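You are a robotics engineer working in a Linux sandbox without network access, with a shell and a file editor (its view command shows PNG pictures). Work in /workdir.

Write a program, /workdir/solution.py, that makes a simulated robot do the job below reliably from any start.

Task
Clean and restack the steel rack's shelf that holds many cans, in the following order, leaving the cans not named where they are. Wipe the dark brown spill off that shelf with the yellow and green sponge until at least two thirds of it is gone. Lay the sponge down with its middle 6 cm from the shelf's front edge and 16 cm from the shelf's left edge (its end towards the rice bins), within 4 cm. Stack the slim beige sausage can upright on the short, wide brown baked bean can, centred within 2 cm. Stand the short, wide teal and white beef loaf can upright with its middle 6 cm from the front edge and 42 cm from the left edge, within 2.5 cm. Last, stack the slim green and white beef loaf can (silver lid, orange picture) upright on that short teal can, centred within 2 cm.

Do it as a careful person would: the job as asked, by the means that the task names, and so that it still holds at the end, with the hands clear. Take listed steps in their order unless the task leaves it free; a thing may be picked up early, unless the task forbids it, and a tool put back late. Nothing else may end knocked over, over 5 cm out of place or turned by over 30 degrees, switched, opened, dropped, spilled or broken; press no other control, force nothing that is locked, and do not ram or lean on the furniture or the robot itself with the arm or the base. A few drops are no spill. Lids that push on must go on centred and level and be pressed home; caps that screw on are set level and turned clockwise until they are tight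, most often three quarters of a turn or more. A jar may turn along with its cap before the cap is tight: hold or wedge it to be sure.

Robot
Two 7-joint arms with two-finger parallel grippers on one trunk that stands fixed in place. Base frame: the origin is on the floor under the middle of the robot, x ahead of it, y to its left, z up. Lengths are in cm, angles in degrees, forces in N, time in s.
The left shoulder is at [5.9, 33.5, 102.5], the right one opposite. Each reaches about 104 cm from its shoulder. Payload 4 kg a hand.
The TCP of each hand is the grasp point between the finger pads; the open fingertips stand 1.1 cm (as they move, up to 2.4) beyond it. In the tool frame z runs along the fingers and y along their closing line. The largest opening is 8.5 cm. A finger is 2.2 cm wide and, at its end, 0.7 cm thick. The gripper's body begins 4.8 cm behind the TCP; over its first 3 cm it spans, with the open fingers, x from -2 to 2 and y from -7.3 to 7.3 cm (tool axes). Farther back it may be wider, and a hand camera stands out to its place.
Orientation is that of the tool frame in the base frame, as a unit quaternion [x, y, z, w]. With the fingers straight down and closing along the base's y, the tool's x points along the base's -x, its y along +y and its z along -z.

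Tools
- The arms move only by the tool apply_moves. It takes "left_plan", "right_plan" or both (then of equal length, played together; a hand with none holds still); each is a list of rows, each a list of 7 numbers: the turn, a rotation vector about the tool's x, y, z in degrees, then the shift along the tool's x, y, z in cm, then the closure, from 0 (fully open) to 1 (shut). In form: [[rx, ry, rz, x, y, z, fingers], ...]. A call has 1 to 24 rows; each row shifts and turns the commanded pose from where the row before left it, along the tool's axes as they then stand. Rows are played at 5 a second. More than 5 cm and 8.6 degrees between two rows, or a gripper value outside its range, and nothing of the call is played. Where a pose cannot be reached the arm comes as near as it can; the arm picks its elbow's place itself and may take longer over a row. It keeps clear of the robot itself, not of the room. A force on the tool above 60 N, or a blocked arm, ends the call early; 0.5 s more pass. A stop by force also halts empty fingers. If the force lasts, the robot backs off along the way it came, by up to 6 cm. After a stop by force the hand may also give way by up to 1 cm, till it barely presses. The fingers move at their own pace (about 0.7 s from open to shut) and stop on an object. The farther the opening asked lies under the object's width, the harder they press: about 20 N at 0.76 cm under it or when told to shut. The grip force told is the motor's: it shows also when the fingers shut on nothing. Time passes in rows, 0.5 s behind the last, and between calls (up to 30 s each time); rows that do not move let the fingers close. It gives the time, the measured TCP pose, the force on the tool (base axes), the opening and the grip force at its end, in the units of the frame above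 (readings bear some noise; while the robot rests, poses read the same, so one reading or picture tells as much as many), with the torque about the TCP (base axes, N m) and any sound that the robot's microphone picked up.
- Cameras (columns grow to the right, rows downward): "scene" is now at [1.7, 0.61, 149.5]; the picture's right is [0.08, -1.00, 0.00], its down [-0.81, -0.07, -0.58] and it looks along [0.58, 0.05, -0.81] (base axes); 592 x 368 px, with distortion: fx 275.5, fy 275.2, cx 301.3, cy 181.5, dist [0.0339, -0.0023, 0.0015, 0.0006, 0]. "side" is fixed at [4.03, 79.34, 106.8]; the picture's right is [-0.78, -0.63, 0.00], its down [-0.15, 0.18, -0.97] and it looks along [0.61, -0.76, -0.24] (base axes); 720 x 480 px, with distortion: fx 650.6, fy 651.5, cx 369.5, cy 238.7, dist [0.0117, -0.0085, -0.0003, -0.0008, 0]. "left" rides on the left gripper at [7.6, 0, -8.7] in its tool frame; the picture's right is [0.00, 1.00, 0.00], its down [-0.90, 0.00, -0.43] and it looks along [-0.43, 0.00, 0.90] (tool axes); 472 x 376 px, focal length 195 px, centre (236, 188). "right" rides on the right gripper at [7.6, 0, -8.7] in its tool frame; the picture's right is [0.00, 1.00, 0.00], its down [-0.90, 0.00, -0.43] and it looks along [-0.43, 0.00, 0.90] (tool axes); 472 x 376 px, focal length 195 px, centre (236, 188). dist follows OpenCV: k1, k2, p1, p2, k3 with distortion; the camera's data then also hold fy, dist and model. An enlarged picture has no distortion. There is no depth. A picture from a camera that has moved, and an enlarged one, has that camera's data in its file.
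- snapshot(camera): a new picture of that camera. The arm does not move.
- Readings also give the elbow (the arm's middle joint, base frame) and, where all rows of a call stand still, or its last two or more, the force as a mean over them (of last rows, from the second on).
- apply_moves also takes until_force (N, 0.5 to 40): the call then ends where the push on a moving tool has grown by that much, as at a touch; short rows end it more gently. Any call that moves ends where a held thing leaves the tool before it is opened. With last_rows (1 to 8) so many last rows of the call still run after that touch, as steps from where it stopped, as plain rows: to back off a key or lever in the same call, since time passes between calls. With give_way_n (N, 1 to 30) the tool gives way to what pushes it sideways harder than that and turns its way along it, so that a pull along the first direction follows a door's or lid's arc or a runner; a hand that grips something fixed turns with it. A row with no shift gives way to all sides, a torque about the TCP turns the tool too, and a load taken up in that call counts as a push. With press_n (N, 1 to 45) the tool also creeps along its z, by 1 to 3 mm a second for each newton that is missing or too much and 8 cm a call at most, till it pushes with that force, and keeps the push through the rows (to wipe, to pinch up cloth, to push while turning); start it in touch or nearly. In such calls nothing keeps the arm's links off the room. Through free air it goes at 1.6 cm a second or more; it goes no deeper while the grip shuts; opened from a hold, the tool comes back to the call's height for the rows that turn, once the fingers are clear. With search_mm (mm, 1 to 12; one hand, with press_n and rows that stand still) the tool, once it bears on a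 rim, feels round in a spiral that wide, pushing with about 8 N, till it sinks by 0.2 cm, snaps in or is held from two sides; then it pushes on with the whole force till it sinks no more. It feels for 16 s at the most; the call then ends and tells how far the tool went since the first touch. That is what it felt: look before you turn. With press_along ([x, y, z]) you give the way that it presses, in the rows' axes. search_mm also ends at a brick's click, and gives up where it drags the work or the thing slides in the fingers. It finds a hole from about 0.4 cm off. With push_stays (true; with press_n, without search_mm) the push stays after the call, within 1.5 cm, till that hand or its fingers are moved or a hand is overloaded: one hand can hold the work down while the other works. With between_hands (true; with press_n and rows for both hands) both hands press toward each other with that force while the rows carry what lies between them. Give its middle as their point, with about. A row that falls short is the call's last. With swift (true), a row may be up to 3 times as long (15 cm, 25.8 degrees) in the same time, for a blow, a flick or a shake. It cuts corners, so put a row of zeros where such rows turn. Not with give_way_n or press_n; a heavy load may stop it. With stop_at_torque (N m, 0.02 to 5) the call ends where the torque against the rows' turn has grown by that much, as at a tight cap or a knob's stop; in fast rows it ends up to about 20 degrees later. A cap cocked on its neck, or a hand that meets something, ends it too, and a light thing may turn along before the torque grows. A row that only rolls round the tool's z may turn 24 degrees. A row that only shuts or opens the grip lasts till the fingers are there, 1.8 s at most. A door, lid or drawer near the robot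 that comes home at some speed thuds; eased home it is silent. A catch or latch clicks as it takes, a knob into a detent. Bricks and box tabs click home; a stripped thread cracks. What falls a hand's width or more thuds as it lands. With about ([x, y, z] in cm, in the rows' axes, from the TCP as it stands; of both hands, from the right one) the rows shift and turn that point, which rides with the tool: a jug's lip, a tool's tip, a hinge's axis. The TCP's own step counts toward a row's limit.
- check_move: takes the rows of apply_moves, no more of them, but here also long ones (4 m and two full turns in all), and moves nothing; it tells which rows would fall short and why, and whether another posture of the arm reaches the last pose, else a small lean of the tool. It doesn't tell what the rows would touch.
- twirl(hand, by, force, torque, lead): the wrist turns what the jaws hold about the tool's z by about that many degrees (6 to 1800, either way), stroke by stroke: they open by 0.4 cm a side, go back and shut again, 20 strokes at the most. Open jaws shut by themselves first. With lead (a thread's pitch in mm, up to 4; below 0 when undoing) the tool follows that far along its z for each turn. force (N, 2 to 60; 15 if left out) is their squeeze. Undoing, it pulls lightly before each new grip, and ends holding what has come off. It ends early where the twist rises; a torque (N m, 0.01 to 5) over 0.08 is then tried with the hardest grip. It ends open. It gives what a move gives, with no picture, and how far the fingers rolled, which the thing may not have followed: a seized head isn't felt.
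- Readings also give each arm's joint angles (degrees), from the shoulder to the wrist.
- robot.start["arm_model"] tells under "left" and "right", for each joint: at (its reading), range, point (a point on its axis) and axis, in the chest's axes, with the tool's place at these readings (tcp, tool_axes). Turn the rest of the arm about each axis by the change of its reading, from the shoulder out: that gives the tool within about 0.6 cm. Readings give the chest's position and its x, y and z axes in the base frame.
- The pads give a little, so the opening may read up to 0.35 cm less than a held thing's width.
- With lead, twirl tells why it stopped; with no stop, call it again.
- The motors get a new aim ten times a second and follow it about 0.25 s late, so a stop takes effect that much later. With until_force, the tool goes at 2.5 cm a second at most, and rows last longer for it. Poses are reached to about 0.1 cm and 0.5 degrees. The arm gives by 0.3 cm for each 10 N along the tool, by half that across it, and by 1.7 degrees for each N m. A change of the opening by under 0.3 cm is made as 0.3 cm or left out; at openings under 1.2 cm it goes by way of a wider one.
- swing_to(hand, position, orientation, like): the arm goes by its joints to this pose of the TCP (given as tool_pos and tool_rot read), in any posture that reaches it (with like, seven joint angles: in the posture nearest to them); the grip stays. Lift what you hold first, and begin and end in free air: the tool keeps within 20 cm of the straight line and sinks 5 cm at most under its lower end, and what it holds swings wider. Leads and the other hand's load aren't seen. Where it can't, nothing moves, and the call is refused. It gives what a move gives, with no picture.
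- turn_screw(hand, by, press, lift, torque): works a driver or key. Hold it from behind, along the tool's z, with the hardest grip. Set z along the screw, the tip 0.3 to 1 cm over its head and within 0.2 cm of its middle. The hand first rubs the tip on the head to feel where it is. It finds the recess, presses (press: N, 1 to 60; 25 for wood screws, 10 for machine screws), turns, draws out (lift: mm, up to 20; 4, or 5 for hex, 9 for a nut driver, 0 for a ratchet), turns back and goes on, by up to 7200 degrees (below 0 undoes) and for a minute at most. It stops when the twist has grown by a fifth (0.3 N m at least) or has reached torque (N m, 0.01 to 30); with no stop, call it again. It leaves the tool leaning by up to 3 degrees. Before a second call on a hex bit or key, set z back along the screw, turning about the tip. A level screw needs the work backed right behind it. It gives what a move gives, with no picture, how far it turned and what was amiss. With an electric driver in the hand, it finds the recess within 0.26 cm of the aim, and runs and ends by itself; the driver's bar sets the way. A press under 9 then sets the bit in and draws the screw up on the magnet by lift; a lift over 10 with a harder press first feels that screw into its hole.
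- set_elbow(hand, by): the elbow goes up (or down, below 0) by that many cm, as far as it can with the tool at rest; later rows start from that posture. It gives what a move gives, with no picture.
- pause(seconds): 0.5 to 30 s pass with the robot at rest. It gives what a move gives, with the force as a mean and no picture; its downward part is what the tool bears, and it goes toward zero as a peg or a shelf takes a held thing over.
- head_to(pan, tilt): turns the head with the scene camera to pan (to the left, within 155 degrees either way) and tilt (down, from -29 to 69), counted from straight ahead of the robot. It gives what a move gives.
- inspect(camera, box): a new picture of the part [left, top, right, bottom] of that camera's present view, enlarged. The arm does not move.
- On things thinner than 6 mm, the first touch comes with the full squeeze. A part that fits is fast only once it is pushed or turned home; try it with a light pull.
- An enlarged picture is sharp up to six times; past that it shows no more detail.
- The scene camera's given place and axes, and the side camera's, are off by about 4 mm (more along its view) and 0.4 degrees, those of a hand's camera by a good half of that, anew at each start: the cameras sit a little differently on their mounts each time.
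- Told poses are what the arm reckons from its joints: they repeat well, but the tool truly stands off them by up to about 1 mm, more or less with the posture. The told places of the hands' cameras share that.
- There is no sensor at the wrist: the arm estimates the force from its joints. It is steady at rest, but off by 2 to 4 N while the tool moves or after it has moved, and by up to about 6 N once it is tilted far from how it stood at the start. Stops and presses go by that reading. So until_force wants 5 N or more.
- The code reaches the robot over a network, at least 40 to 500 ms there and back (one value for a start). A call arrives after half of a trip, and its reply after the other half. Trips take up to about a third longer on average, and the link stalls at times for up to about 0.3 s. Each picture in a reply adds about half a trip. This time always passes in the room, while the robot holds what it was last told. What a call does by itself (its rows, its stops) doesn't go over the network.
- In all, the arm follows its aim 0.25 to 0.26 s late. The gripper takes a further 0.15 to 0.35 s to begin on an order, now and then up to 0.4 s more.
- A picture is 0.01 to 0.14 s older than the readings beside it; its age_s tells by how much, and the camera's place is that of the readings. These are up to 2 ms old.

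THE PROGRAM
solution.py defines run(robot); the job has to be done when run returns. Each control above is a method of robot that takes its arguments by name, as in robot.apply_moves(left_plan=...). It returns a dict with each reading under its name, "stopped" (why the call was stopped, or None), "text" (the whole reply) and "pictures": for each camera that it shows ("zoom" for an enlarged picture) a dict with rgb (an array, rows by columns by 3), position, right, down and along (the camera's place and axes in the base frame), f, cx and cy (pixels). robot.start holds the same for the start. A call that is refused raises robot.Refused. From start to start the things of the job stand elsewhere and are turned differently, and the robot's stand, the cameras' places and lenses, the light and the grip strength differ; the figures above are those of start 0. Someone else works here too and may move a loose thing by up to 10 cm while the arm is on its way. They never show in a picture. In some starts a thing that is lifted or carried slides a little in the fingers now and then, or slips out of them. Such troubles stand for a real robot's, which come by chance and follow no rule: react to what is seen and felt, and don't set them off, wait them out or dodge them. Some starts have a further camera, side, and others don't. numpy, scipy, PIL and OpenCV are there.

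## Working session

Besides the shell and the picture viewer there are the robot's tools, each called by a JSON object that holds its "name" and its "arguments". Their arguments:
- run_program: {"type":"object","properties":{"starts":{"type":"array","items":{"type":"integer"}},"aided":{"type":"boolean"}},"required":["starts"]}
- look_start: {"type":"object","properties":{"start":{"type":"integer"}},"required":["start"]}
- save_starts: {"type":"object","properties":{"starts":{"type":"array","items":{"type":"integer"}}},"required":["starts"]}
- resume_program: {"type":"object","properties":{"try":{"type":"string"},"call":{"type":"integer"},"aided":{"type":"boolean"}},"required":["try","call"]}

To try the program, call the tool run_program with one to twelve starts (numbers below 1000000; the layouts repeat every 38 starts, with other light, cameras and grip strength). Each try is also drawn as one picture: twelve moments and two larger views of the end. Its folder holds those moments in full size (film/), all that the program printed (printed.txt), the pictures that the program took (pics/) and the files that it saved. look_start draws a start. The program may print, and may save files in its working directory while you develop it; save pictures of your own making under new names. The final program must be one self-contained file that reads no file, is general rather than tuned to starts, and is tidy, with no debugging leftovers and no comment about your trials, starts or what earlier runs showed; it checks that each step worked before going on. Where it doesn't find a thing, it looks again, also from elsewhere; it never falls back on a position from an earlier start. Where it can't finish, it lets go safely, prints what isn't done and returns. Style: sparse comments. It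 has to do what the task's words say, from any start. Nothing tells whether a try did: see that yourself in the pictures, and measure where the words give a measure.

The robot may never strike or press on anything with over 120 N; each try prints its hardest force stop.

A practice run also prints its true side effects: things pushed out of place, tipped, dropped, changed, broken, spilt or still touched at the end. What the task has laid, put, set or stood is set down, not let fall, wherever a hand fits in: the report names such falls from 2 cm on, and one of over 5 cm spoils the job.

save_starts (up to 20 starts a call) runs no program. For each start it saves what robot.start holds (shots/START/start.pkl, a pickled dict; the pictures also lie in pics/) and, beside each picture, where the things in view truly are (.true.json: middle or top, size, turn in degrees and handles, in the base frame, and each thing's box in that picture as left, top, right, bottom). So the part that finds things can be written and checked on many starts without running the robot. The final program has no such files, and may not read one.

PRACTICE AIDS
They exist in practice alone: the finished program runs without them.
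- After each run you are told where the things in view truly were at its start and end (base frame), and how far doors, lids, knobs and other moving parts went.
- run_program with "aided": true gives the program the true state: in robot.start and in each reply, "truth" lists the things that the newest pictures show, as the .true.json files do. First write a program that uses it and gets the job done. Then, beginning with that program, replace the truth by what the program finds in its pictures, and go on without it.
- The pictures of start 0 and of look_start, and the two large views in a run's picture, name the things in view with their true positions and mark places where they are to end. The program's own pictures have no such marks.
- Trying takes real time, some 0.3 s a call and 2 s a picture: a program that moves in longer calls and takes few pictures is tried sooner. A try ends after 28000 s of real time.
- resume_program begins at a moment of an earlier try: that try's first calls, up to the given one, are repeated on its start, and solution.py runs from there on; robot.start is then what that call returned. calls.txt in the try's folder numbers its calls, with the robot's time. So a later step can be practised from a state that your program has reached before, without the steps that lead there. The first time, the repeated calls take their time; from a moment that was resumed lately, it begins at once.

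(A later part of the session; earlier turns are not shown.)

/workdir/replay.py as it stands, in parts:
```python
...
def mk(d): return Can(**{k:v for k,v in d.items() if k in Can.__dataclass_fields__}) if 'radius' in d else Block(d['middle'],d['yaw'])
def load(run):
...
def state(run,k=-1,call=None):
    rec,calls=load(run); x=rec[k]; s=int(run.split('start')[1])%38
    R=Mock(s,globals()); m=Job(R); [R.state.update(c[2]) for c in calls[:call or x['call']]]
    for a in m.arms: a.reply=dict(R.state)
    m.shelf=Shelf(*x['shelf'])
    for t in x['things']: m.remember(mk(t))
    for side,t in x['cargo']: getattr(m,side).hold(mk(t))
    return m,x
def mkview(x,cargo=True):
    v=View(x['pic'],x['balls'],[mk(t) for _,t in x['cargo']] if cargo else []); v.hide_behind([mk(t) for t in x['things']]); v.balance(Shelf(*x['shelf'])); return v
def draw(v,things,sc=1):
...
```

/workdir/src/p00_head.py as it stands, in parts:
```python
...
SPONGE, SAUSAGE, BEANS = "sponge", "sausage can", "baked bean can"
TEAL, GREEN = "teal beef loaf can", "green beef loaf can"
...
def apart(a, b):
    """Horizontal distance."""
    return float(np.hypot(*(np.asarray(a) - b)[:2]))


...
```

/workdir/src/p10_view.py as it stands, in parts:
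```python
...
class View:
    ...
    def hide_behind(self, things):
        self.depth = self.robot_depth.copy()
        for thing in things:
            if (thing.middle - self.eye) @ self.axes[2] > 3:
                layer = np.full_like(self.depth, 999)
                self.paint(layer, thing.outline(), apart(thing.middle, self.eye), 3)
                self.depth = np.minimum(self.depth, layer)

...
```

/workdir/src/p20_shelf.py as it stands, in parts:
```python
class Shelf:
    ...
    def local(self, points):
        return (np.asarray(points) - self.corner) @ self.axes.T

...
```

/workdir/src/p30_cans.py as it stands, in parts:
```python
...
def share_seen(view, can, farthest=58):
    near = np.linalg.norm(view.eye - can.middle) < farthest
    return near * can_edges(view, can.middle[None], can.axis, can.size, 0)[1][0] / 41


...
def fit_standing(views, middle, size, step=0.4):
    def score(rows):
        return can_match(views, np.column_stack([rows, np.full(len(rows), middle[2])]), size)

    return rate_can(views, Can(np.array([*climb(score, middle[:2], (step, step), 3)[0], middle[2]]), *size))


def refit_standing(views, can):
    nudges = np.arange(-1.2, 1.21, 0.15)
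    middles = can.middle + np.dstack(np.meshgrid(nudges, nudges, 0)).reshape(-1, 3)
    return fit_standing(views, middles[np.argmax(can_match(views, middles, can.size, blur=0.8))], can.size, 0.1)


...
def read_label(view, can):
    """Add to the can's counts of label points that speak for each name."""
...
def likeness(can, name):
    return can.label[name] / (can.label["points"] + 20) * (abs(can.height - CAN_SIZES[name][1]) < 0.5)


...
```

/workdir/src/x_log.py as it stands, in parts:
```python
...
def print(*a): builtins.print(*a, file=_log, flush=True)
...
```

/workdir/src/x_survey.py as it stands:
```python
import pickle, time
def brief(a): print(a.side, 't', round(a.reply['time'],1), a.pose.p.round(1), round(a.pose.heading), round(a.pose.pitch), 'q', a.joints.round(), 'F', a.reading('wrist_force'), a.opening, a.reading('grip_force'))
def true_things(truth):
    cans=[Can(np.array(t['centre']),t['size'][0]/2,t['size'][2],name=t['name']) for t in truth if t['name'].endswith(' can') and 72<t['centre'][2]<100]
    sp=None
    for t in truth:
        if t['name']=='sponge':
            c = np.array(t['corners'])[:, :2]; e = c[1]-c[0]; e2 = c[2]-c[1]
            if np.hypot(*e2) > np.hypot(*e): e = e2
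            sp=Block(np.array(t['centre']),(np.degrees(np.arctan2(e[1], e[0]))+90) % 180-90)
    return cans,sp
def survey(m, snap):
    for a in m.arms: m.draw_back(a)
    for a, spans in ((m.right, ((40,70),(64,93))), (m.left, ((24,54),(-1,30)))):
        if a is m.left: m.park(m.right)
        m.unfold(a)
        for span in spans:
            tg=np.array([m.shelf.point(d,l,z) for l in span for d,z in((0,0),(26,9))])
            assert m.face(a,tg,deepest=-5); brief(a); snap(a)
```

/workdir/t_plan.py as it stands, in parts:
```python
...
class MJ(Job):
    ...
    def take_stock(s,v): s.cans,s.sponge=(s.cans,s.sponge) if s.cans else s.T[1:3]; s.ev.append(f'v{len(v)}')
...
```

View /workdir/runs/013_start4/film.png

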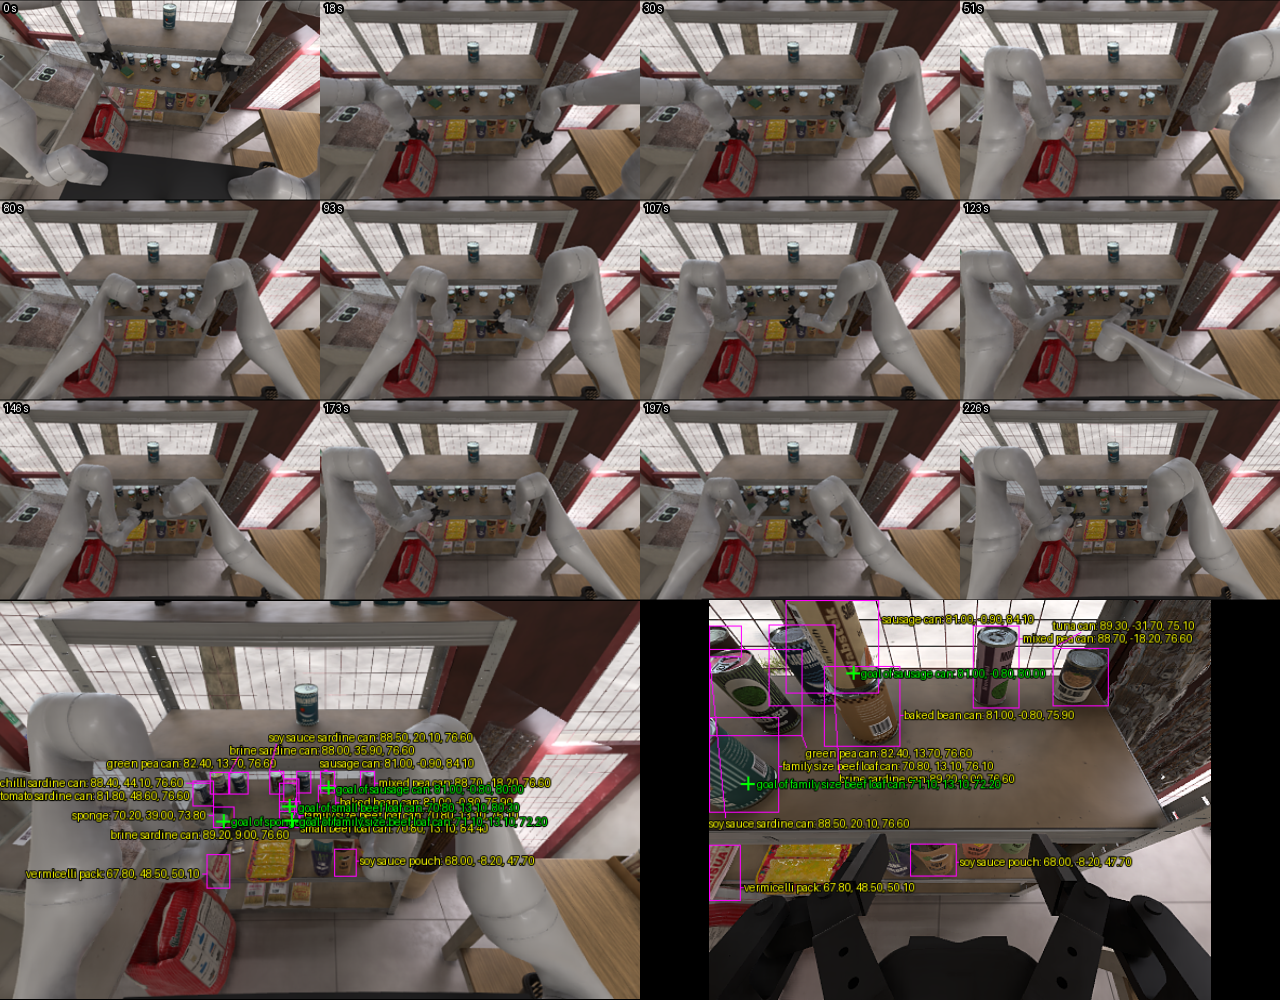

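```bash
cd /workdir && sed -n '/STEP sausage/,$p' runs/013_start28/log.txt | sed 's/ q \[.*\] F/ F/' | cut -c1-175 | grep -v set_e | sed -n '8,200p' | grep -v "^  #" 
```

```text
      true move sausage can [ 76.4 -24.7  76.6] -> [ 76.3 -24.7  78.4] 0
    held fit 1.47 foot moved [-0.   -0.   -0.01] axis [0. 0. 1.] err [-0.1 -0.  -0. ] -> [-0.1 -0.  -0. ]
    glance l 19  
      true move sausage can [ 76.3 -24.7  78.4] -> [ 78.  -20.6  84.7] 0
    held fit 1.32 foot moved [-0.03 -0.02 -0.01] axis [0. 0. 1.] err [-0.  0. -0.] -> [-0.1 -0.  -0. ]
    glance l 21  
      true move sausage can [ 78.  -20.5  84.6] -> [ 81. -13.  87.] 0
    held fit 1.08 foot moved [ 0.   -0.02 -0.04] axis [0. 0. 1.] err [ 0.  -0.   0.1] -> [ 0. -0.  0.]
    glance l 23  
      true move sausage can [ 81. -13.  87.] -> [ 81.  -13.1  84.1] 0
    glance r 24  ba [-0.2 -0. ] sa [-0. -0.]
STEP teal beef loaf can
    glance r 25  te [-0.   0.1]
    glance r 26  te [0.1 0.1]
      true move family size beef loaf can [ 79.7 -31.8  76.1] -> [ 79.6 -31.8  77.9] 0
    held fit 1.49 foot moved [ 0.01 -0.   -0.01] axis [ 0. -0.  1.] err [0.1 0.2 0. ] -> [0.1 0.2 0. ]
    sponge 0.95 [ 5.3 16. ] -2 err [-0.3 -0.2  0. ]
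    glance l 29  
      true move family size beef loaf can [ 79.7 -31.8  77.9] -> [70.9  3.  76.1] 0
    held fit 1.11 foot moved [-0.14 -0.07 -1.85] axis [0.01 0.   1.  ] err [0.  0.1 2. ] -> [-0.1  0.1  0.1]
    sponge 0.93 [ 5.4 16. ] -2 err [-0.2 -0.2  0. ]
    glance l 31  
    sponge 0.92 [ 4.8 16.1] -3 err [-0.8 -0.3  0. ]
    glance r 32  te [-0.1  0. ]
STEP green beef loaf can
    glance l 33  gr [ 0.1 -0.1] te [-0.1  0. ]
    glance l 34  gr [0.1 0. ]
      true move small beef loaf can [82.  14.5 76.6] -> [82.  14.5 78.3] 0
    held fit 1.56 foot moved [ 0.04 -0.01 -0.01] axis [0.   0.01 1.  ] err [ 0.  -0.1  0. ] -> [ 0.1 -0.1  0. ]
    glance r 37  
      true move small beef loaf can [82.  14.5 78.3] -> [77.1  9.4 86.2] 0
    held fit 1.31 foot moved [ 0.01  0.02 -0.03] axis [0.   0.01 1.  ] err [ 0.  -0.   0.1] -> [ 0. -0.  0.]
    sponge 0.88 [ 5.3 16. ] -3 err [-0.3 -0.2  0. ]
    glance r 39  
      true move small beef loaf can [77.1  9.4 86.2] -> [71.   3.1 87.3] 0
    held fit 1.29 foot moved [-0.02 -0.02 -0.01] axis [-0. -0.  1.] err [ 0.1 -0.   0.1] -> [ 0.1 -0.   0. ]
    sponge 0.91 [ 4.8 16. ] 2 err [-0.8 -0.2  0. ]
    glance r 41  
      true move small beef loaf can [71.1  3.1 87.3] -> [71.1  3.  84.4] 0
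    sponge 0.6 [ 7.4 16.1] -3 err [ 1.8 -0.3  0. ]
    glance l 42  te [-0.1  0. ] gr [-0.1  0. ]
STEP sausage can
    glance r 43  ba [ 0.6 -0. ] sa [-0. -0.]
    glance r 44  ba [ 0.6 -0. ] sa [0. 0.]
      true move sausage can [ 81.  -13.2  84.1] -> [ 81.1 -13.2  85.9] 0
    held fit 1.4 foot moved [ 0.02 -0.05  0.02] axis [0. 0. 1.] err [-0.  0. -0.] -> [-0. -0. -0.]
    glance l 47  te [-0.1  0. ] gr [-0.1  0. ]
      true move sausage can [ 81.1 -13.2  85.9] -> [ 81.6 -13.1  84.1] 0
    glance r 48  ba [0.5 0.1] sa [ 0.1 -0. ]
STEP LL
    sponge 0.96 [ 5.5 15.9] -3 err [-0.1 -0.   0. ]
    STOCK 4 views 13 cans; shelf [65.12 45.05 72.2 ] -0.12 baked 0.41/0.10 [0.5 0.1 0. ] teal  0.40/0.00 [-0.1  0.   0. ] green 0.26/-0.00 [-0.1  0.   0. ] sausa 0.39/0.00 [ 0
    UNDONE []
```

```bash
cd /workdir && cat src/p25_things.py src/p30_cans.py
```

```text
@dataclass(eq=False)
class Can:
    middle: np.ndarray
    radius: float
    height: float
    axis: np.ndarray = field(default_factory=UP.copy)
    name: str = ""
    match: float = 0.0
    label: Counter = field(default_factory=Counter)
    seen_from: float = 99.0

    def note(self, middle, views):
        """Take a new measurement unless one from closer by still holds."""
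        distance = min(np.linalg.norm(view.eye - middle) for view in views)
        if distance < 1.25 * self.seen_from or apart(middle, self.middle) > 0.2 + distance / 40:
            self.middle, self.seen_from = middle, distance

    @property
    def size(self):
        return self.radius, self.height

    @property
    def foot(self):
        return self.middle - self.axis * self.height / 2

    @property
    def top(self):
        return self.middle + self.axis * self.height / 2

    @property
    def stacked(self):
        return self.foot[2] > SHELF_HEIGHT + 3

    def distance(self, points):
        offset = points - self.middle
        along = offset @ self.axis
        radial = np.sqrt(np.maximum((offset * offset).sum(-1) - along ** 2, 0)) - self.radius
        along = np.abs(along) - self.height / 2
        return np.hypot(np.maximum(radial, 0), np.maximum(along, 0)) + np.minimum(np.maximum(radial, along), 0)

    def overlaps(self, other):
        return (apart(self.middle, other.middle) < self.radius + other.radius - 0.8
                and abs(self.middle[2] - other.middle[2]) < 4)

    def outline(self):
        first = unit(np.cross(self.axis, (0.6, 0.64, 0.48)))
        angles = np.radians(np.arange(0, 360, 22.5))[:, None]
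        ring = self.radius * (np.cos(angles) * first + np.sin(angles) * np.cross(self.axis, first))
        return np.vstack([centre + ring for centre in (self.foot, self.middle, self.top)])

    def carried(self, start, end):
        turn = end.R @ start.R.T
        return replace(self, middle=end.p + turn @ (self.middle - start.p), axis=turn @ self.axis)


@dataclass(eq=False)
class Block:
    middle: np.ndarray
    yaw: float
    size: tuple = SPONGE_SIZE
    name, axis = SPONGE, UP

    @property
    def foot(self):
        return self.middle - UP * self.size[2] / 2

    def distance(self, points):
        half = np.array(self.size) / 2
        return box_distance((points - self.middle) @ turn_about(UP, self.yaw), -half, half)

    def outline(self):
        rim = [(x, y, z) for x in np.linspace(-1, 1, 5) for y in np.linspace(-1, 1, 4) for z in (-1, 1)
               if max(abs(x), abs(y)) == 1]
        return self.middle + np.array(rim) * self.size / 2 @ turn_about(UP, self.yaw).T

    def carried(self, start, end):
        return Block(end.p + end.R @ start.R.T @ (self.middle - start.p), self.yaw + end.heading - start.heading)


def box_distance(points, low, high):
    outside = np.maximum(low - points, points - high)
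    return np.linalg.norm(np.maximum(outside, 0), axis=-1) + np.minimum(outside.max(-1), 0)


SLIM, WIDE, FLAT = (2.7, 8.8), (3.45, 7.65), (2.8, 5.8)
CAN_SIZES = {SAUSAGE: SLIM, GREEN: SLIM, BEANS: (3.4, 7.5), TEAL: (3.5, 7.8)}
CAN_MATCH, HELD_MATCH, SPONGE_MATCH = 0.42, 0.65, 0.6
LIKENESS = {SAUSAGE: 0.15, GREEN: 0.06, BEANS: 0.25, TEAL: 0.12}


def can_edges(view, middles, axes, size, blur):
    """Sum of the edge matches along the outlines of cans, and the count of outline points that show."""
    radius, height = size
    middles, axes = middles[:, None], np.broadcast_to(axes, middles.shape)[:, None]
    to_eye = view.eye - middles
    rise = (to_eye * axes).sum(-1, keepdims=True)
    flat = to_eye - rise * axes
    front, cosine = unit(flat), np.minimum(radius / (np.linalg.norm(flat, axis=-1, keepdims=True) + 1e-6), 1)
    side = np.cross(axes, front)
    end = np.where(rise >= 0, 1, -1) * axes * (height / 2 - 0.08)
    parts = []
    for centre, angles in ((middles + end, np.arange(-171, 180, 18)), (middles - end, np.linspace(-68, 68, 9))):
        cos, sin = np.cos(np.radians(angles))[:, None], np.sin(np.radians(angles))[:, None]
        facing = (cos > cosine) | (np.abs(rise) > height / 2)
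        parts.append((centre + (radius - 0.06) * (cos * front + sin * side), cos * side - sin * front, facing))
    for sign in (-1, 1):
        flank = (radius - 0.13) * (cosine * front + sign * np.sqrt(1 - cosine ** 2) * side)
        points = middles + flank + axes * height * np.linspace(-0.4, 0.4, 6)[:, None]
        parts.append((points, np.broadcast_to(axes, points.shape), np.ones((*points.shape[:2], 1), bool)))
    points, tangents, facing = (np.concatenate(part, 1) for part in zip(*parts))
    match, shown = view.edges(points, tangents, blur)
    return (np.maximum(match, -0.15) * facing[..., 0]).sum(1), (shown & facing[..., 0]).sum(1)


def can_match(views, middles, size, axes=UP, blur=0):
    sums, counts = np.sum([can_edges(view, middles, axes, size, blur) for view in views], 0)
    return sums / np.maximum(counts + 3, 24)


def share_seen(view, can, farthest=58):
    near = np.linalg.norm(view.eye - can.middle) < farthest
    return near * can_edges(view, can.middle[None], can.axis, can.size, 0)[1][0] / 41


def seen_twice(views, can):
    return sum(share_seen(view, can) > 0.35 for view in views) >= 2


def label_points(view, can):
    """Points on the side of a can that faces the camera, in rows from its foot to its top."""
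    side = unit(np.cross(can.axis, view.eye - can.middle))
    angles = np.radians(np.linspace(-58, 58, 19))[:, None]
    ring = can.radius * (np.cos(angles) * np.cross(side, can.axis) + np.sin(angles) * side)
    return can.middle + ring + can.axis * can.height * np.linspace(-0.42, 0.42, 15)[:, None, None]


def bare_share(views, can):
    """How much of the lower part of a supposed can is just bare shelf."""
    bare = count = 0
    for view in views:
        points = label_points(view, can)[:5]
        hue, saturation, value = view.colours(points)
        shown = view.sees(points)
        bare += (shown & between(hue, 12, 48) & between(saturation, 0.1, 0.36) & between(value, 0.6, 1.45)).sum()
        count += shown.sum()
    return bare / (count + 10)


def rate_can(views, can):
    can.match = can_match(views, can.middle[None], can.size, can.axis)[0] - 0.4 * max(bare_share(views, can) - 0.5, 0)
    return can


def fit_standing(views, middle, size, step=0.4):
    def score(rows):
        return can_match(views, np.column_stack([rows, np.full(len(rows), middle[2])]), size)

    return rate_can(views, Can(np.array([*climb(score, middle[:2], (step, step), 3)[0], middle[2]]), *size))


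def refit_standing(views, can):
    nudges = np.arange(-1.2, 1.21, 0.15)
    middles = can.middle + np.dstack(np.meshgrid(nudges, nudges, 0)).reshape(-1, 3)
    return fit_standing(views, middles[np.argmax(can_match(views, middles, can.size, blur=0.8))], can.size, 0.1)


def standing_candidates(views, feet, size, count):
    """The best fits of a can of that size on a grid of foot points."""
    middles = feet + UP * size[1] / 2
    scores = can_match(views, middles.reshape(-1, 3), size, blur=1.5).reshape(feet.shape[:2]).astype(np.float32)
    peaks = (scores >= cv2.dilate(scores, np.ones((3, 3)))) & (scores > 0.1)
    return [fit_standing(views, middle, size) for middle in middles[peaks][np.argsort(-scores[peaks])[:count]]]


def confirm(views, can, least=CAN_MATCH):
    """Tell whether a can is where it is thought to be, and note its place.

    A stacked can shares edges with the lid under it, so its label has to show as well."""
    fit = refit_standing(views, can)
    if can.stacked:
        for view in views:
            read_label(view, fit)
    if fit.match < least or (fit.label["points"] > 100 and likeness(fit, can.name) < 0.04):
        return False
    can.note(fit.middle, views)
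    return True


def track_cans(views, shelf, known):
    """The cans after a look from several places: those that show, and known ones whose places are hidden."""
    def hide(cans):
        for view in views:
            view.hide_behind(cans)

    found = []
    for can in known:
        hide([other for other in known if other is not can])
        if not seen_twice(views, can) or confirm(views, can):
            found.append(can)
    hide(found)
    candidates = [can for size, count in ((SLIM, 45), (WIDE, 20), (FLAT, 10))
                  for can in standing_candidates(views, shelf.grid(0.6), size, count)]
    while True:
        candidates = [rate_can(views, can) for can in candidates
                      if seen_twice(views, can) and not any(map(can.overlaps, found))]
        best = max(candidates, key=lambda can: can.match, default=None)
        if best is None or best.match < CAN_MATCH:
            return found
        best.note(refit_standing(views, best).middle, views)
        found.append(best)
        hide(found)


def find_stacked(views, name, base):
    """The named can on top of the base, or None."""
    nudges = np.dstack(np.meshgrid(np.arange(-3, 3.1, 0.6), np.arange(-3, 3.1, 0.6), 0))
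    for can in standing_candidates(views, base.top + nudges, CAN_SIZES[name], 1):
        for view in views:
            read_label(view, can)
        if seen_twice(views, can) and can.match > CAN_MATCH and likeness(can, name) > LIKENESS[name] + 0.04:
            return replace(can, name=name)
    return None


def read_label(view, can):
    """Add to the can's counts of label points that speak for each name."""
    points = label_points(view, can)
    hue, saturation, value = view.colours(points)
    shown = view.sees(points)
    green = between(hue, 65, 150) & (saturation > 0.3)
    orange = between(hue, 5, 28) & (saturation > 0.55) & (value > 1)
    black_foot = (value < 0.6) & ~(green & (saturation > 0.45)) & (np.arange(len(points)) < 5)[:, None]
    votes = {SAUSAGE: between(hue, 26, 50) & between(saturation, 0.3, 0.65) & (value > 1),
             GREEN: 1.0 * green + 0.5 * orange - 2.0 * black_foot,
             BEANS: between(hue, 10, 45) & (saturation > 0.45),
             TEAL: between(hue, 120, 200) & (saturation > 0.15),
             "points": shown}
    can.label.update({name: float((vote * shown).sum()) for name, vote in votes.items()})


def likeness(can, name):
    return can.label[name] / (can.label["points"] + 20) * (abs(can.height - CAN_SIZES[name][1]) < 0.5)


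def skin(view, can):
    """Points spread over the lid and the near side of a can, as far as they show."""
    side = unit(np.cross(can.axis, view.eye - can.middle))
    count = np.arange(700)[:, None]

    def ring(angles):
        return can.radius * (np.cos(np.radians(angles)) * np.cross(side, can.axis) + np.sin(np.radians(angles)) * side)

    share, scatter = count / len(count), count * 0.618 % 1
    points = np.vstack([can.top - 0.1 * can.axis + ring(360 * scatter) * np.sqrt(share),
                        can.top - share * can.height * can.axis + 0.96 * ring(120 * scatter - 60)])
    return points[view.sees(points)]


Grasp = namedtuple("Grasp", "can pose view")


def fit_held(grasp, pose, view):
    """Where a held can is now: since the grasp it may have slid along the pads or swung between them."""
    can, across = grasp.can.carried(grasp.pose, pose), pose.R[:, 1]
    ways = np.array([can.axis, np.cross(can.axis, across), across])
    marks = skin(grasp.view, grasp.can)
    offsets = (marks - grasp.can.top) @ grasp.pose.R @ pose.R.T

    def placed(rows):
        return can.top + rows[:, :3] @ ways, Rotation.from_rotvec(np.radians(rows[:, 3:]) * across).as_matrix()

    def score(rows, blur=1.0, every=1):
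        tops, turns = placed(rows)
        points, axes = tops[:, None] + offsets[::every] @ turns.transpose(0, 2, 1), turns @ can.axis
        shown = view.sees(points)
        then, now = grasp.view.texture(marks[::every], blur) * shown, view.texture(points, blur) * shown
        return ((then * now).sum(1) / np.sqrt((then * then).sum(1) * (now * now).sum(1) + 100)
                + can_match([view], tops - axes * can.height / 2, can.size, axes, blur)
                - np.linalg.norm(rows * (0.01, 0.03, 0, 0.004), axis=1))

    rows = np.array(list(itertools.product(np.arange(-5, 1.1, 0.25), np.arange(-2, 2.1, 0.25), [0], range(-24, 25, 8))))
    fits = [climb(score, rows[i], (0.12, 0.12, 0.1, 3), 3) for i in np.argsort(-score(rows, 2.0, 3))[:4]]
    row, match = max(fits, key=lambda fit: fit[1])
    tops, turns = placed(row[None])
    axis = turns[0] @ can.axis
    return replace(can, middle=tops[0] - axis * can.height / 2, axis=axis, match=match)
```

```bash
cd /workdir && cat t_views.py && python - <<'E'
from replay import *
rec,calls=load('runs/013_start28')
last=None
for k,x in enumerate(rec):
    d={t.get('name','')[:3]:(t['middle'].round(1).tolist(),round(t['seen_from'])) for t in x['things'] if t.get('name','')[:3] in('sau','bak')}
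    if d!=last: print(k,rec[k-1]['side'],d)
    last=d
print([(t.get('name'),t['middle'].round(1).tolist()) for t in rec[-1]['things'] if not t.get('name')])
E
python t_views.py /tmp/v.png 1 runs/013_start28:37,39,41,42,43,44
```

```text
"""draw recorded views with the things known just after them"""
from replay import *
ims=[]
sc=float(sys.argv[2])
for a in sys.argv[3:]:
    run,ks,kk=(a.split(':')+[''])[:3]; rec,calls=load('runs/'+run)
    for k in map(int,ks.split(',')):
        x=rec[k]; y=rec[int(kk)] if kk else x
        v=mkview(x,False); th=[mk(t) for _,t in x['cargo']]+[mk(t) for t in y['things']]
        im=draw(v,th,sc); im=cv2.resize(im,(int(472*sc),int(376*sc))); cv2.putText(im,f"{run} v{k} #{x['call']}",(5,20),0,.6,(255,255,255),2); ims.append(im)
while len(ims)%3 and len(ims)>3: ims.append(ims[0]*0)
cv2.imwrite(sys.argv[1],np.vstack([np.hstack(ims[i:i+3]) for i in range(0,len(ims),3)]))
0 left {}
6 left {'bak': ([80.9, -13.1, 76.0], 30), 'sau': ([76.2, -24.6, 76.6], 25)}
9 right {'bak': ([80.8, -13.0, 76.0], 32), 'sau': ([76.1, -24.6, 76.6], 29)}
16 right {'bak': ([81.0, -13.1, 76.0], 21), 'sau': ([76.3, -24.6, 76.6], 18)}
17 right {'bak': ([81.0, -13.1, 76.0], 21)}
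24 left {'bak': ([81.0, -13.1, 76.0], 21), 'sau': ([81.0, -13.1, 84.1], 11)}
25 right {'bak': ([80.9, -13.1, 76.0], 22), 'sau': ([81.0, -13.1, 84.1], 11)}
26 right {'bak': ([81.2, -13.0, 76.0], 26), 'sau': ([81.0, -13.1, 84.1], 11)}
33 right {'bak': ([81.1, -13.0, 76.0], 29), 'sau': ([81.0, -13.1, 84.1], 11)}
38 right {'bak': ([80.9, -13.0, 76.0], 27), 'sau': ([81.0, -13.1, 84.1], 11)}
42 right {'bak': ([80.8, -13.0, 76.0], 27), 'sau': ([81.0, -13.1, 84.1], 11)}
43 left {'bak': ([82.2, -13.9, 76.0], 37), 'sau': ([81.0, -13.1, 84.1], 11)}
44 right {'bak': ([81.7, -13.1, 76.0], 24), 'sau': ([81.0, -13.1, 84.1], 11)}
45 right {'bak': ([81.7, -13.1, 76.0], 24)}
48 left {'bak': ([81.7, -13.1, 76.0], 24), 'sau': ([81.7, -13.1, 84.1], 11)}
49 right {'bak': ([81.6, -13.0, 76.0], 22), 'sau': ([81.7, -13.1, 84.1], 11)}
[('', [88.3, 34.0, 76.6]), ('', [88.2, 26.0, 76.6]), ('', [88.6, -28.2, 76.6]), ('', [81.6, 38.5, 76.6]), ('', [82.7, 3.5, 76.6]), ('', [88.9, -1.3, 76.6]), ('', [88.6, 10.0, 76.6]), ('', [89.4, -41.8, 75.1]), (None, [70.6, 29.2, 73.8])]Traceback (most recent call last):
  File "/workdir/t_views.py", line 6, in <module>
    run,ks,kk=(a.split(':')+[''])[:3]; rec,calls=load('runs/'+run)
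                                                 ~~~~^^^^^^^^^^^^^
  File "/workdir/replay.py", line 8, in load
    rec,calls=pickle.load(open(run+'/rec.pkl','rb')),pickle.load(open(run+'/calls.pkl','rb'))
                          ~~~~^^^^^^^^^^^^^^^^^^^^^
FileNotFoundError: [Errno 2] No such file or directory: 'runs/runs/013_start28/rec.pkl'
```

View /tmp/v.png

```text
The path /tmp/v.png does not exist. Please provide a valid path.
```

```bash
cd /workdir && python t_views.py /tmp/v.png 1 013_start28:41,42,43,44,49,50:43; python - <<'E'
from replay import *
m,x=state('runs/013_start28',-1); rec,calls=load('runs/013_start28')
vs=[mkview(x) for x in rec[-4:]]; old=list(m.cans); m.take_stock(vs)
print([(m.shelf.local(c.middle),c.size,c.match) for c in m.cans if c not in old])
cv2.imwrite('/tmp/w.png',np.hstack([draw(v,m.cans) for v in vs]))
E
```

```text
[(array([29.12, 51.4 ,  3.83]), (3.45, 7.65), np.float64(0.4657160267111559))]
```

View /tmp/v.png

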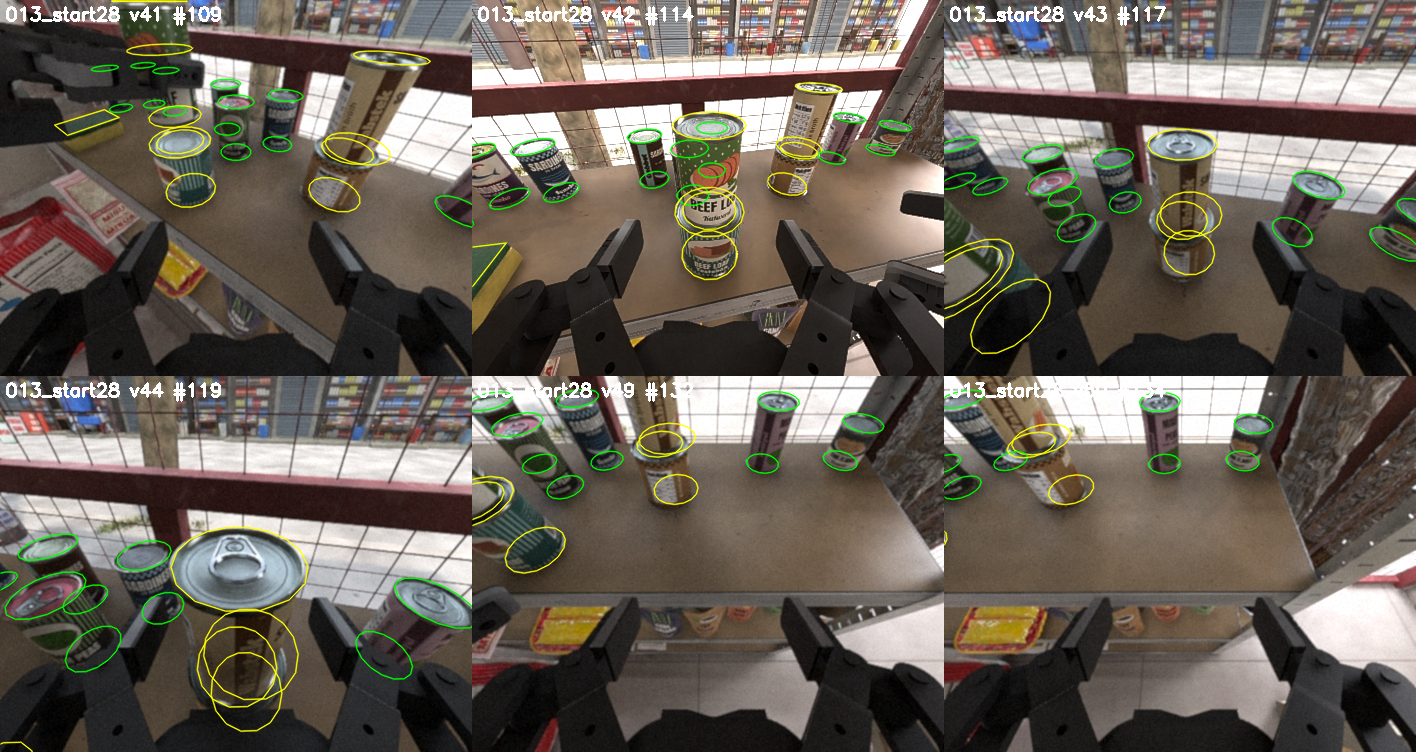

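View /tmp/w.png

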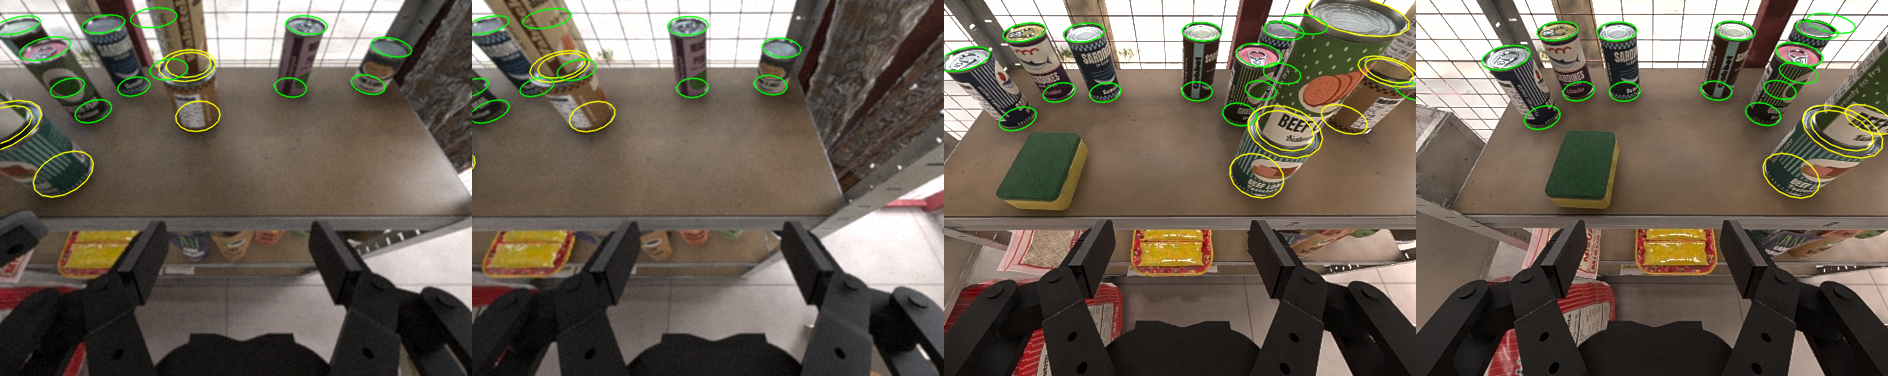

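```bash
cd /workdir && cat > t_conf.py <<'E'
from replay import *
TN = {SAUSAGE: 'sausage can', BEANS: 'baked bean can', TEAL: 'family size beef loaf can', GREEN: 'small beef loaf can'}
out=[]
for run in sys.argv[2:]:
    rec,calls=load(run); T={}
    for k,x in enumerate(rec):
        for t in x['truth'] or []:
            if 'centre' in t: T[t['name']]=np.array(t['centre'])
        if 'glance' not in x['tag']: continue
        v=mkview(x); th=[mk(t) for t in x['things']]
        for c in th:
            if not isinstance(c,Can) or not c.name or TN[c.name] not in T: continue
            v.hide_behind([t for t in th if t is not c]); sh=share_seen(v,c,36)
            if sh<=.6: continue
            tr=T[TN[c.name]]; kind='stacked' if c.stacked else 'covered' if any(o is not c and apart(o.middle,c.middle)<3 for o in th) else 'plain'
            wide=refit_standing([v],c); loc=fit_standing([v],c.middle,c.size,0.15); read_label(v,wide)
            out.append(dict(run=run[5:],k=k,name=c.name,kind=kind,e0=np.linalg.norm(c.middle-tr),ew=apart(wide.middle,tr),el=apart(loc.middle,tr),mw=wide.match,ml=loc.match,d=np.linalg.norm(v.eye-c.middle),sh=sh,like=likeness(wide,c.name),pts=wide.label['points'],sf=c.seen_from))
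pickle.dump(out,open(sys.argv[1],'wb'))
E
(python t_conf.py /tmp/c1.pkl runs/013_* runs/011_start{1,11,18,31} & python t_conf.py /tmp/c2.pkl runs/012_* runs/011_start{36,5,6}; wait)
cat > t_conf2.py <<'E'
import pickle,numpy as np
o=pickle.load(open('/tmp/c1.pkl','rb'))+pickle.load(open('/tmp/c2.pkl','rb'))
for kind in('plain','covered','stacked'):
  for lo,hi in((0,20),(20,28),(28,37)):
    s=[x for x in o if x['kind']==kind and x['e0']<1.5 and lo<=x['d']<hi]
    if s: print(kind,lo,len(s),*[(k,np.percentile([x[k] for x in s],p).round(2).tolist()) for k,p in(('ew',(50,95,100)),('el',(50,95,100)),('mw',(0,5,50)),('like',(0,5,50)))])
f=lambda x:' '.join(f'{k}={v:.2f}' if isinstance(v,float) else str(v)[:11] for k,v in x.items())
for x in o:
    if x['e0']>1.5 or x['ew']>.75 or x['mw']<.45: print(f(x))
E
python t_conf2.py
```

```text
plain 0 156 ('ew', [0.13, 0.25, 0.43]) ('el', [0.13, 0.27, 0.59]) ('mw', [0.5, 0.56, 0.64]) ('like', [-0.02, 0.0, 0.22])
plain 20 182 ('ew', [0.15, 0.39, 0.55]) ('el', [0.16, 0.38, 0.5]) ('mw', [0.48, 0.55, 0.64]) ('like', [0.01, 0.09, 0.32])
plain 28 182 ('ew', [0.27, 0.59, 1.1]) ('el', [0.25, 0.55, 0.98]) ('mw', [0.42, 0.52, 0.63]) ('like', [0.07, 0.2, 0.43])
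covered 0 1 ('ew', [0.11, 0.11, 0.11]) ('el', [0.08, 0.08, 0.08]) ('mw', [0.69, 0.69, 0.69]) ('like', [0.38, 0.38, 0.38])
covered 20 85 ('ew', [0.14, 0.49, 0.57]) ('el', [0.15, 0.44, 0.76]) ('mw', [0.45, 0.5, 0.59]) ('like', [0.02, 0.04, 0.58])
covered 28 41 ('ew', [0.22, 0.64, 1.37]) ('el', [0.22, 0.6, 0.61]) ('mw', [0.45, 0.48, 0.62]) ('like', [0.36, 0.46, 0.61])
stacked 0 42 ('ew', [0.15, 0.34, 0.45]) ('el', [0.16, 0.35, 0.46]) ('mw', [0.52, 0.54, 0.66]) ('like', [0.11, 0.19, 0.46])
stacked 20 38 ('ew', [0.49, 0.7, 0.74]) ('el', [0.44, 0.69, 0.7]) ('mw', [0.55, 0.56, 0.65]) ('like', [0.35, 0.4, 0.5])
stacked 28 22 ('ew', [0.66, 1.01, 1.03]) ('el', [0.57, 1.0, 1.01]) ('mw', [0.51, 0.54, 0.6]) ('like', [0.31, 0.34, 0.42])
013_start14 16 sausage can plain e0=5.83 ew=5.00 el=5.66 mw=0.21 ml=0.05 d=18.76 sh=1.00 like=0.28 pts=285.00 sf=25.89
013_start14 37 green beef  plain e0=0.16 ew=1.10 el=0.98 mw=0.62 ml=0.58 d=30.08 sh=0.85 like=0.33 pts=242.00 sf=27.94
013_start14 47 teal beef l covered e0=0.22 ew=0.21 el=0.20 mw=0.45 ml=0.45 d=23.35 sh=0.80 like=0.07 pts=285.00 sf=11.35
013_start21 16 sausage can plain e0=9.41 ew=8.56 el=9.89 mw=0.03 ml=-0.02 d=19.04 sh=1.00 like=0.00 pts=285.00 sf=30.20
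013_start21 53 green beef  plain e0=0.09 ew=0.80 el=0.16 mw=0.61 ml=0.47 d=30.55 sh=0.88 like=0.33 pts=259.00 sf=16.30
013_start21 63 sausage can stacked e0=0.26 ew=0.80 el=0.38 mw=0.59 ml=0.58 d=31.17 sh=1.00 like=0.50 pts=285.00 sf=12.05
013_start24 36 green beef  plain e0=7.91 ew=7.03 el=8.18 mw=0.09 ml=0.05 d=18.34 sh=1.00 like=0.00 pts=285.00 sf=30.37
013_start27 37 sausage can stacked e0=0.13 ew=0.96 el=0.33 mw=0.62 ml=0.57 d=32.66 sh=0.73 like=0.54 pts=269.00 sf=11.78
013_start27 39 sausage can stacked e0=0.96 ew=1.01 el=1.00 mw=0.67 ml=0.66 d=31.62 sh=0.76 like=0.53 pts=270.00 sf=31.62
013_start27 41 sausage can stacked e0=1.01 ew=0.98 el=1.01 mw=0.66 ml=0.66 d=31.57 sh=0.76 like=0.55 pts=269.00 sf=31.57
013_start28 42 baked bean  covered e0=0.27 ew=1.37 el=0.14 mw=0.61 ml=0.49 d=35.38 sh=0.80 like=0.36 pts=285.00 sf=27.48
013_start28 42 sausage can stacked e0=0.04 ew=0.86 el=0.32 mw=0.65 ml=0.62 d=32.14 sh=0.95 like=0.34 pts=285.00 sf=11.25
013_start4 39 teal beef l plain e0=0.12 ew=0.24 el=0.20 mw=0.42 ml=0.43 d=29.11 sh=1.00 like=0.48 pts=285.00 sf=11.54
013_start4 41 baked bean  covered e0=0.57 ew=0.31 el=0.28 mw=0.45 ml=0.45 d=33.75 sh=0.80 like=0.61 pts=285.00 sf=27.14
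013_start4 42 baked bean  covered e0=0.57 ew=1.00 el=0.39 mw=0.49 ml=0.48 d=34.77 sh=0.80 like=0.65 pts=285.00 sf=27.14
013_start5 42 sausage can stacked e0=0.04 ew=0.79 el=0.77 mw=0.62 ml=0.62 d=33.65 sh=0.95 like=0.39 pts=285.00 sf=12.12
011_start11 19 sausage can plain e0=5.36 ew=4.65 el=5.16 mw=0.20 ml=0.14 d=18.66 sh=1.00 like=0.26 pts=285.00 sf=99.00
011_start31 34 green beef  plain e0=6.89 ew=7.84 el=7.03 mw=0.05 ml=-0.01 d=24.32 sh=1.00 like=0.00 pts=285.00 sf=99.00
012_start1 42 sausage can stacked e0=0.15 ew=0.92 el=0.94 mw=0.64 ml=0.64 d=32.07 sh=0.95 like=0.43 pts=285.00 sf=12.00
012_start11 8 sausage can plain e0=8.81 ew=7.68 el=8.80 mw=0.26 ml=0.15 d=20.42 sh=0.66 like=0.00 pts=47.00 sf=29.24
012_start11 36 green beef  plain e0=0.11 ew=0.89 el=0.85 mw=0.61 ml=0.62 d=30.75 sh=0.78 like=0.39 pts=177.00 sf=23.81
012_start36 42 sausage can stacked e0=0.21 ew=1.03 el=0.98 mw=0.57 ml=0.57 d=32.31 sh=1.00 like=0.37 pts=285.00 sf=11.64
012_start6 16 sausage can plain e0=6.68 ew=7.28 el=6.51 mw=0.21 ml=0.15 d=18.41 sh=1.00 like=0.01 pts=285.00 sf=26.33
012_start6 37 green beef  plain e0=0.13 ew=0.79 el=0.20 mw=0.57 ml=0.45 d=29.95 sh=0.85 like=0.36 pts=254.00 sf=17.47
012_start6 47 sausage can stacked e0=0.07 ew=0.92 el=0.28 mw=0.60 ml=0.53 d=35.24 sh=1.00 like=0.39 pts=285.00 sf=11.50
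012_start8 50 sausage can stacked e0=0.02 ew=0.80 el=0.80 mw=0.54 ml=0.54 d=33.18 sh=1.00 like=0.47 pts=285.00 sf=11.62
```

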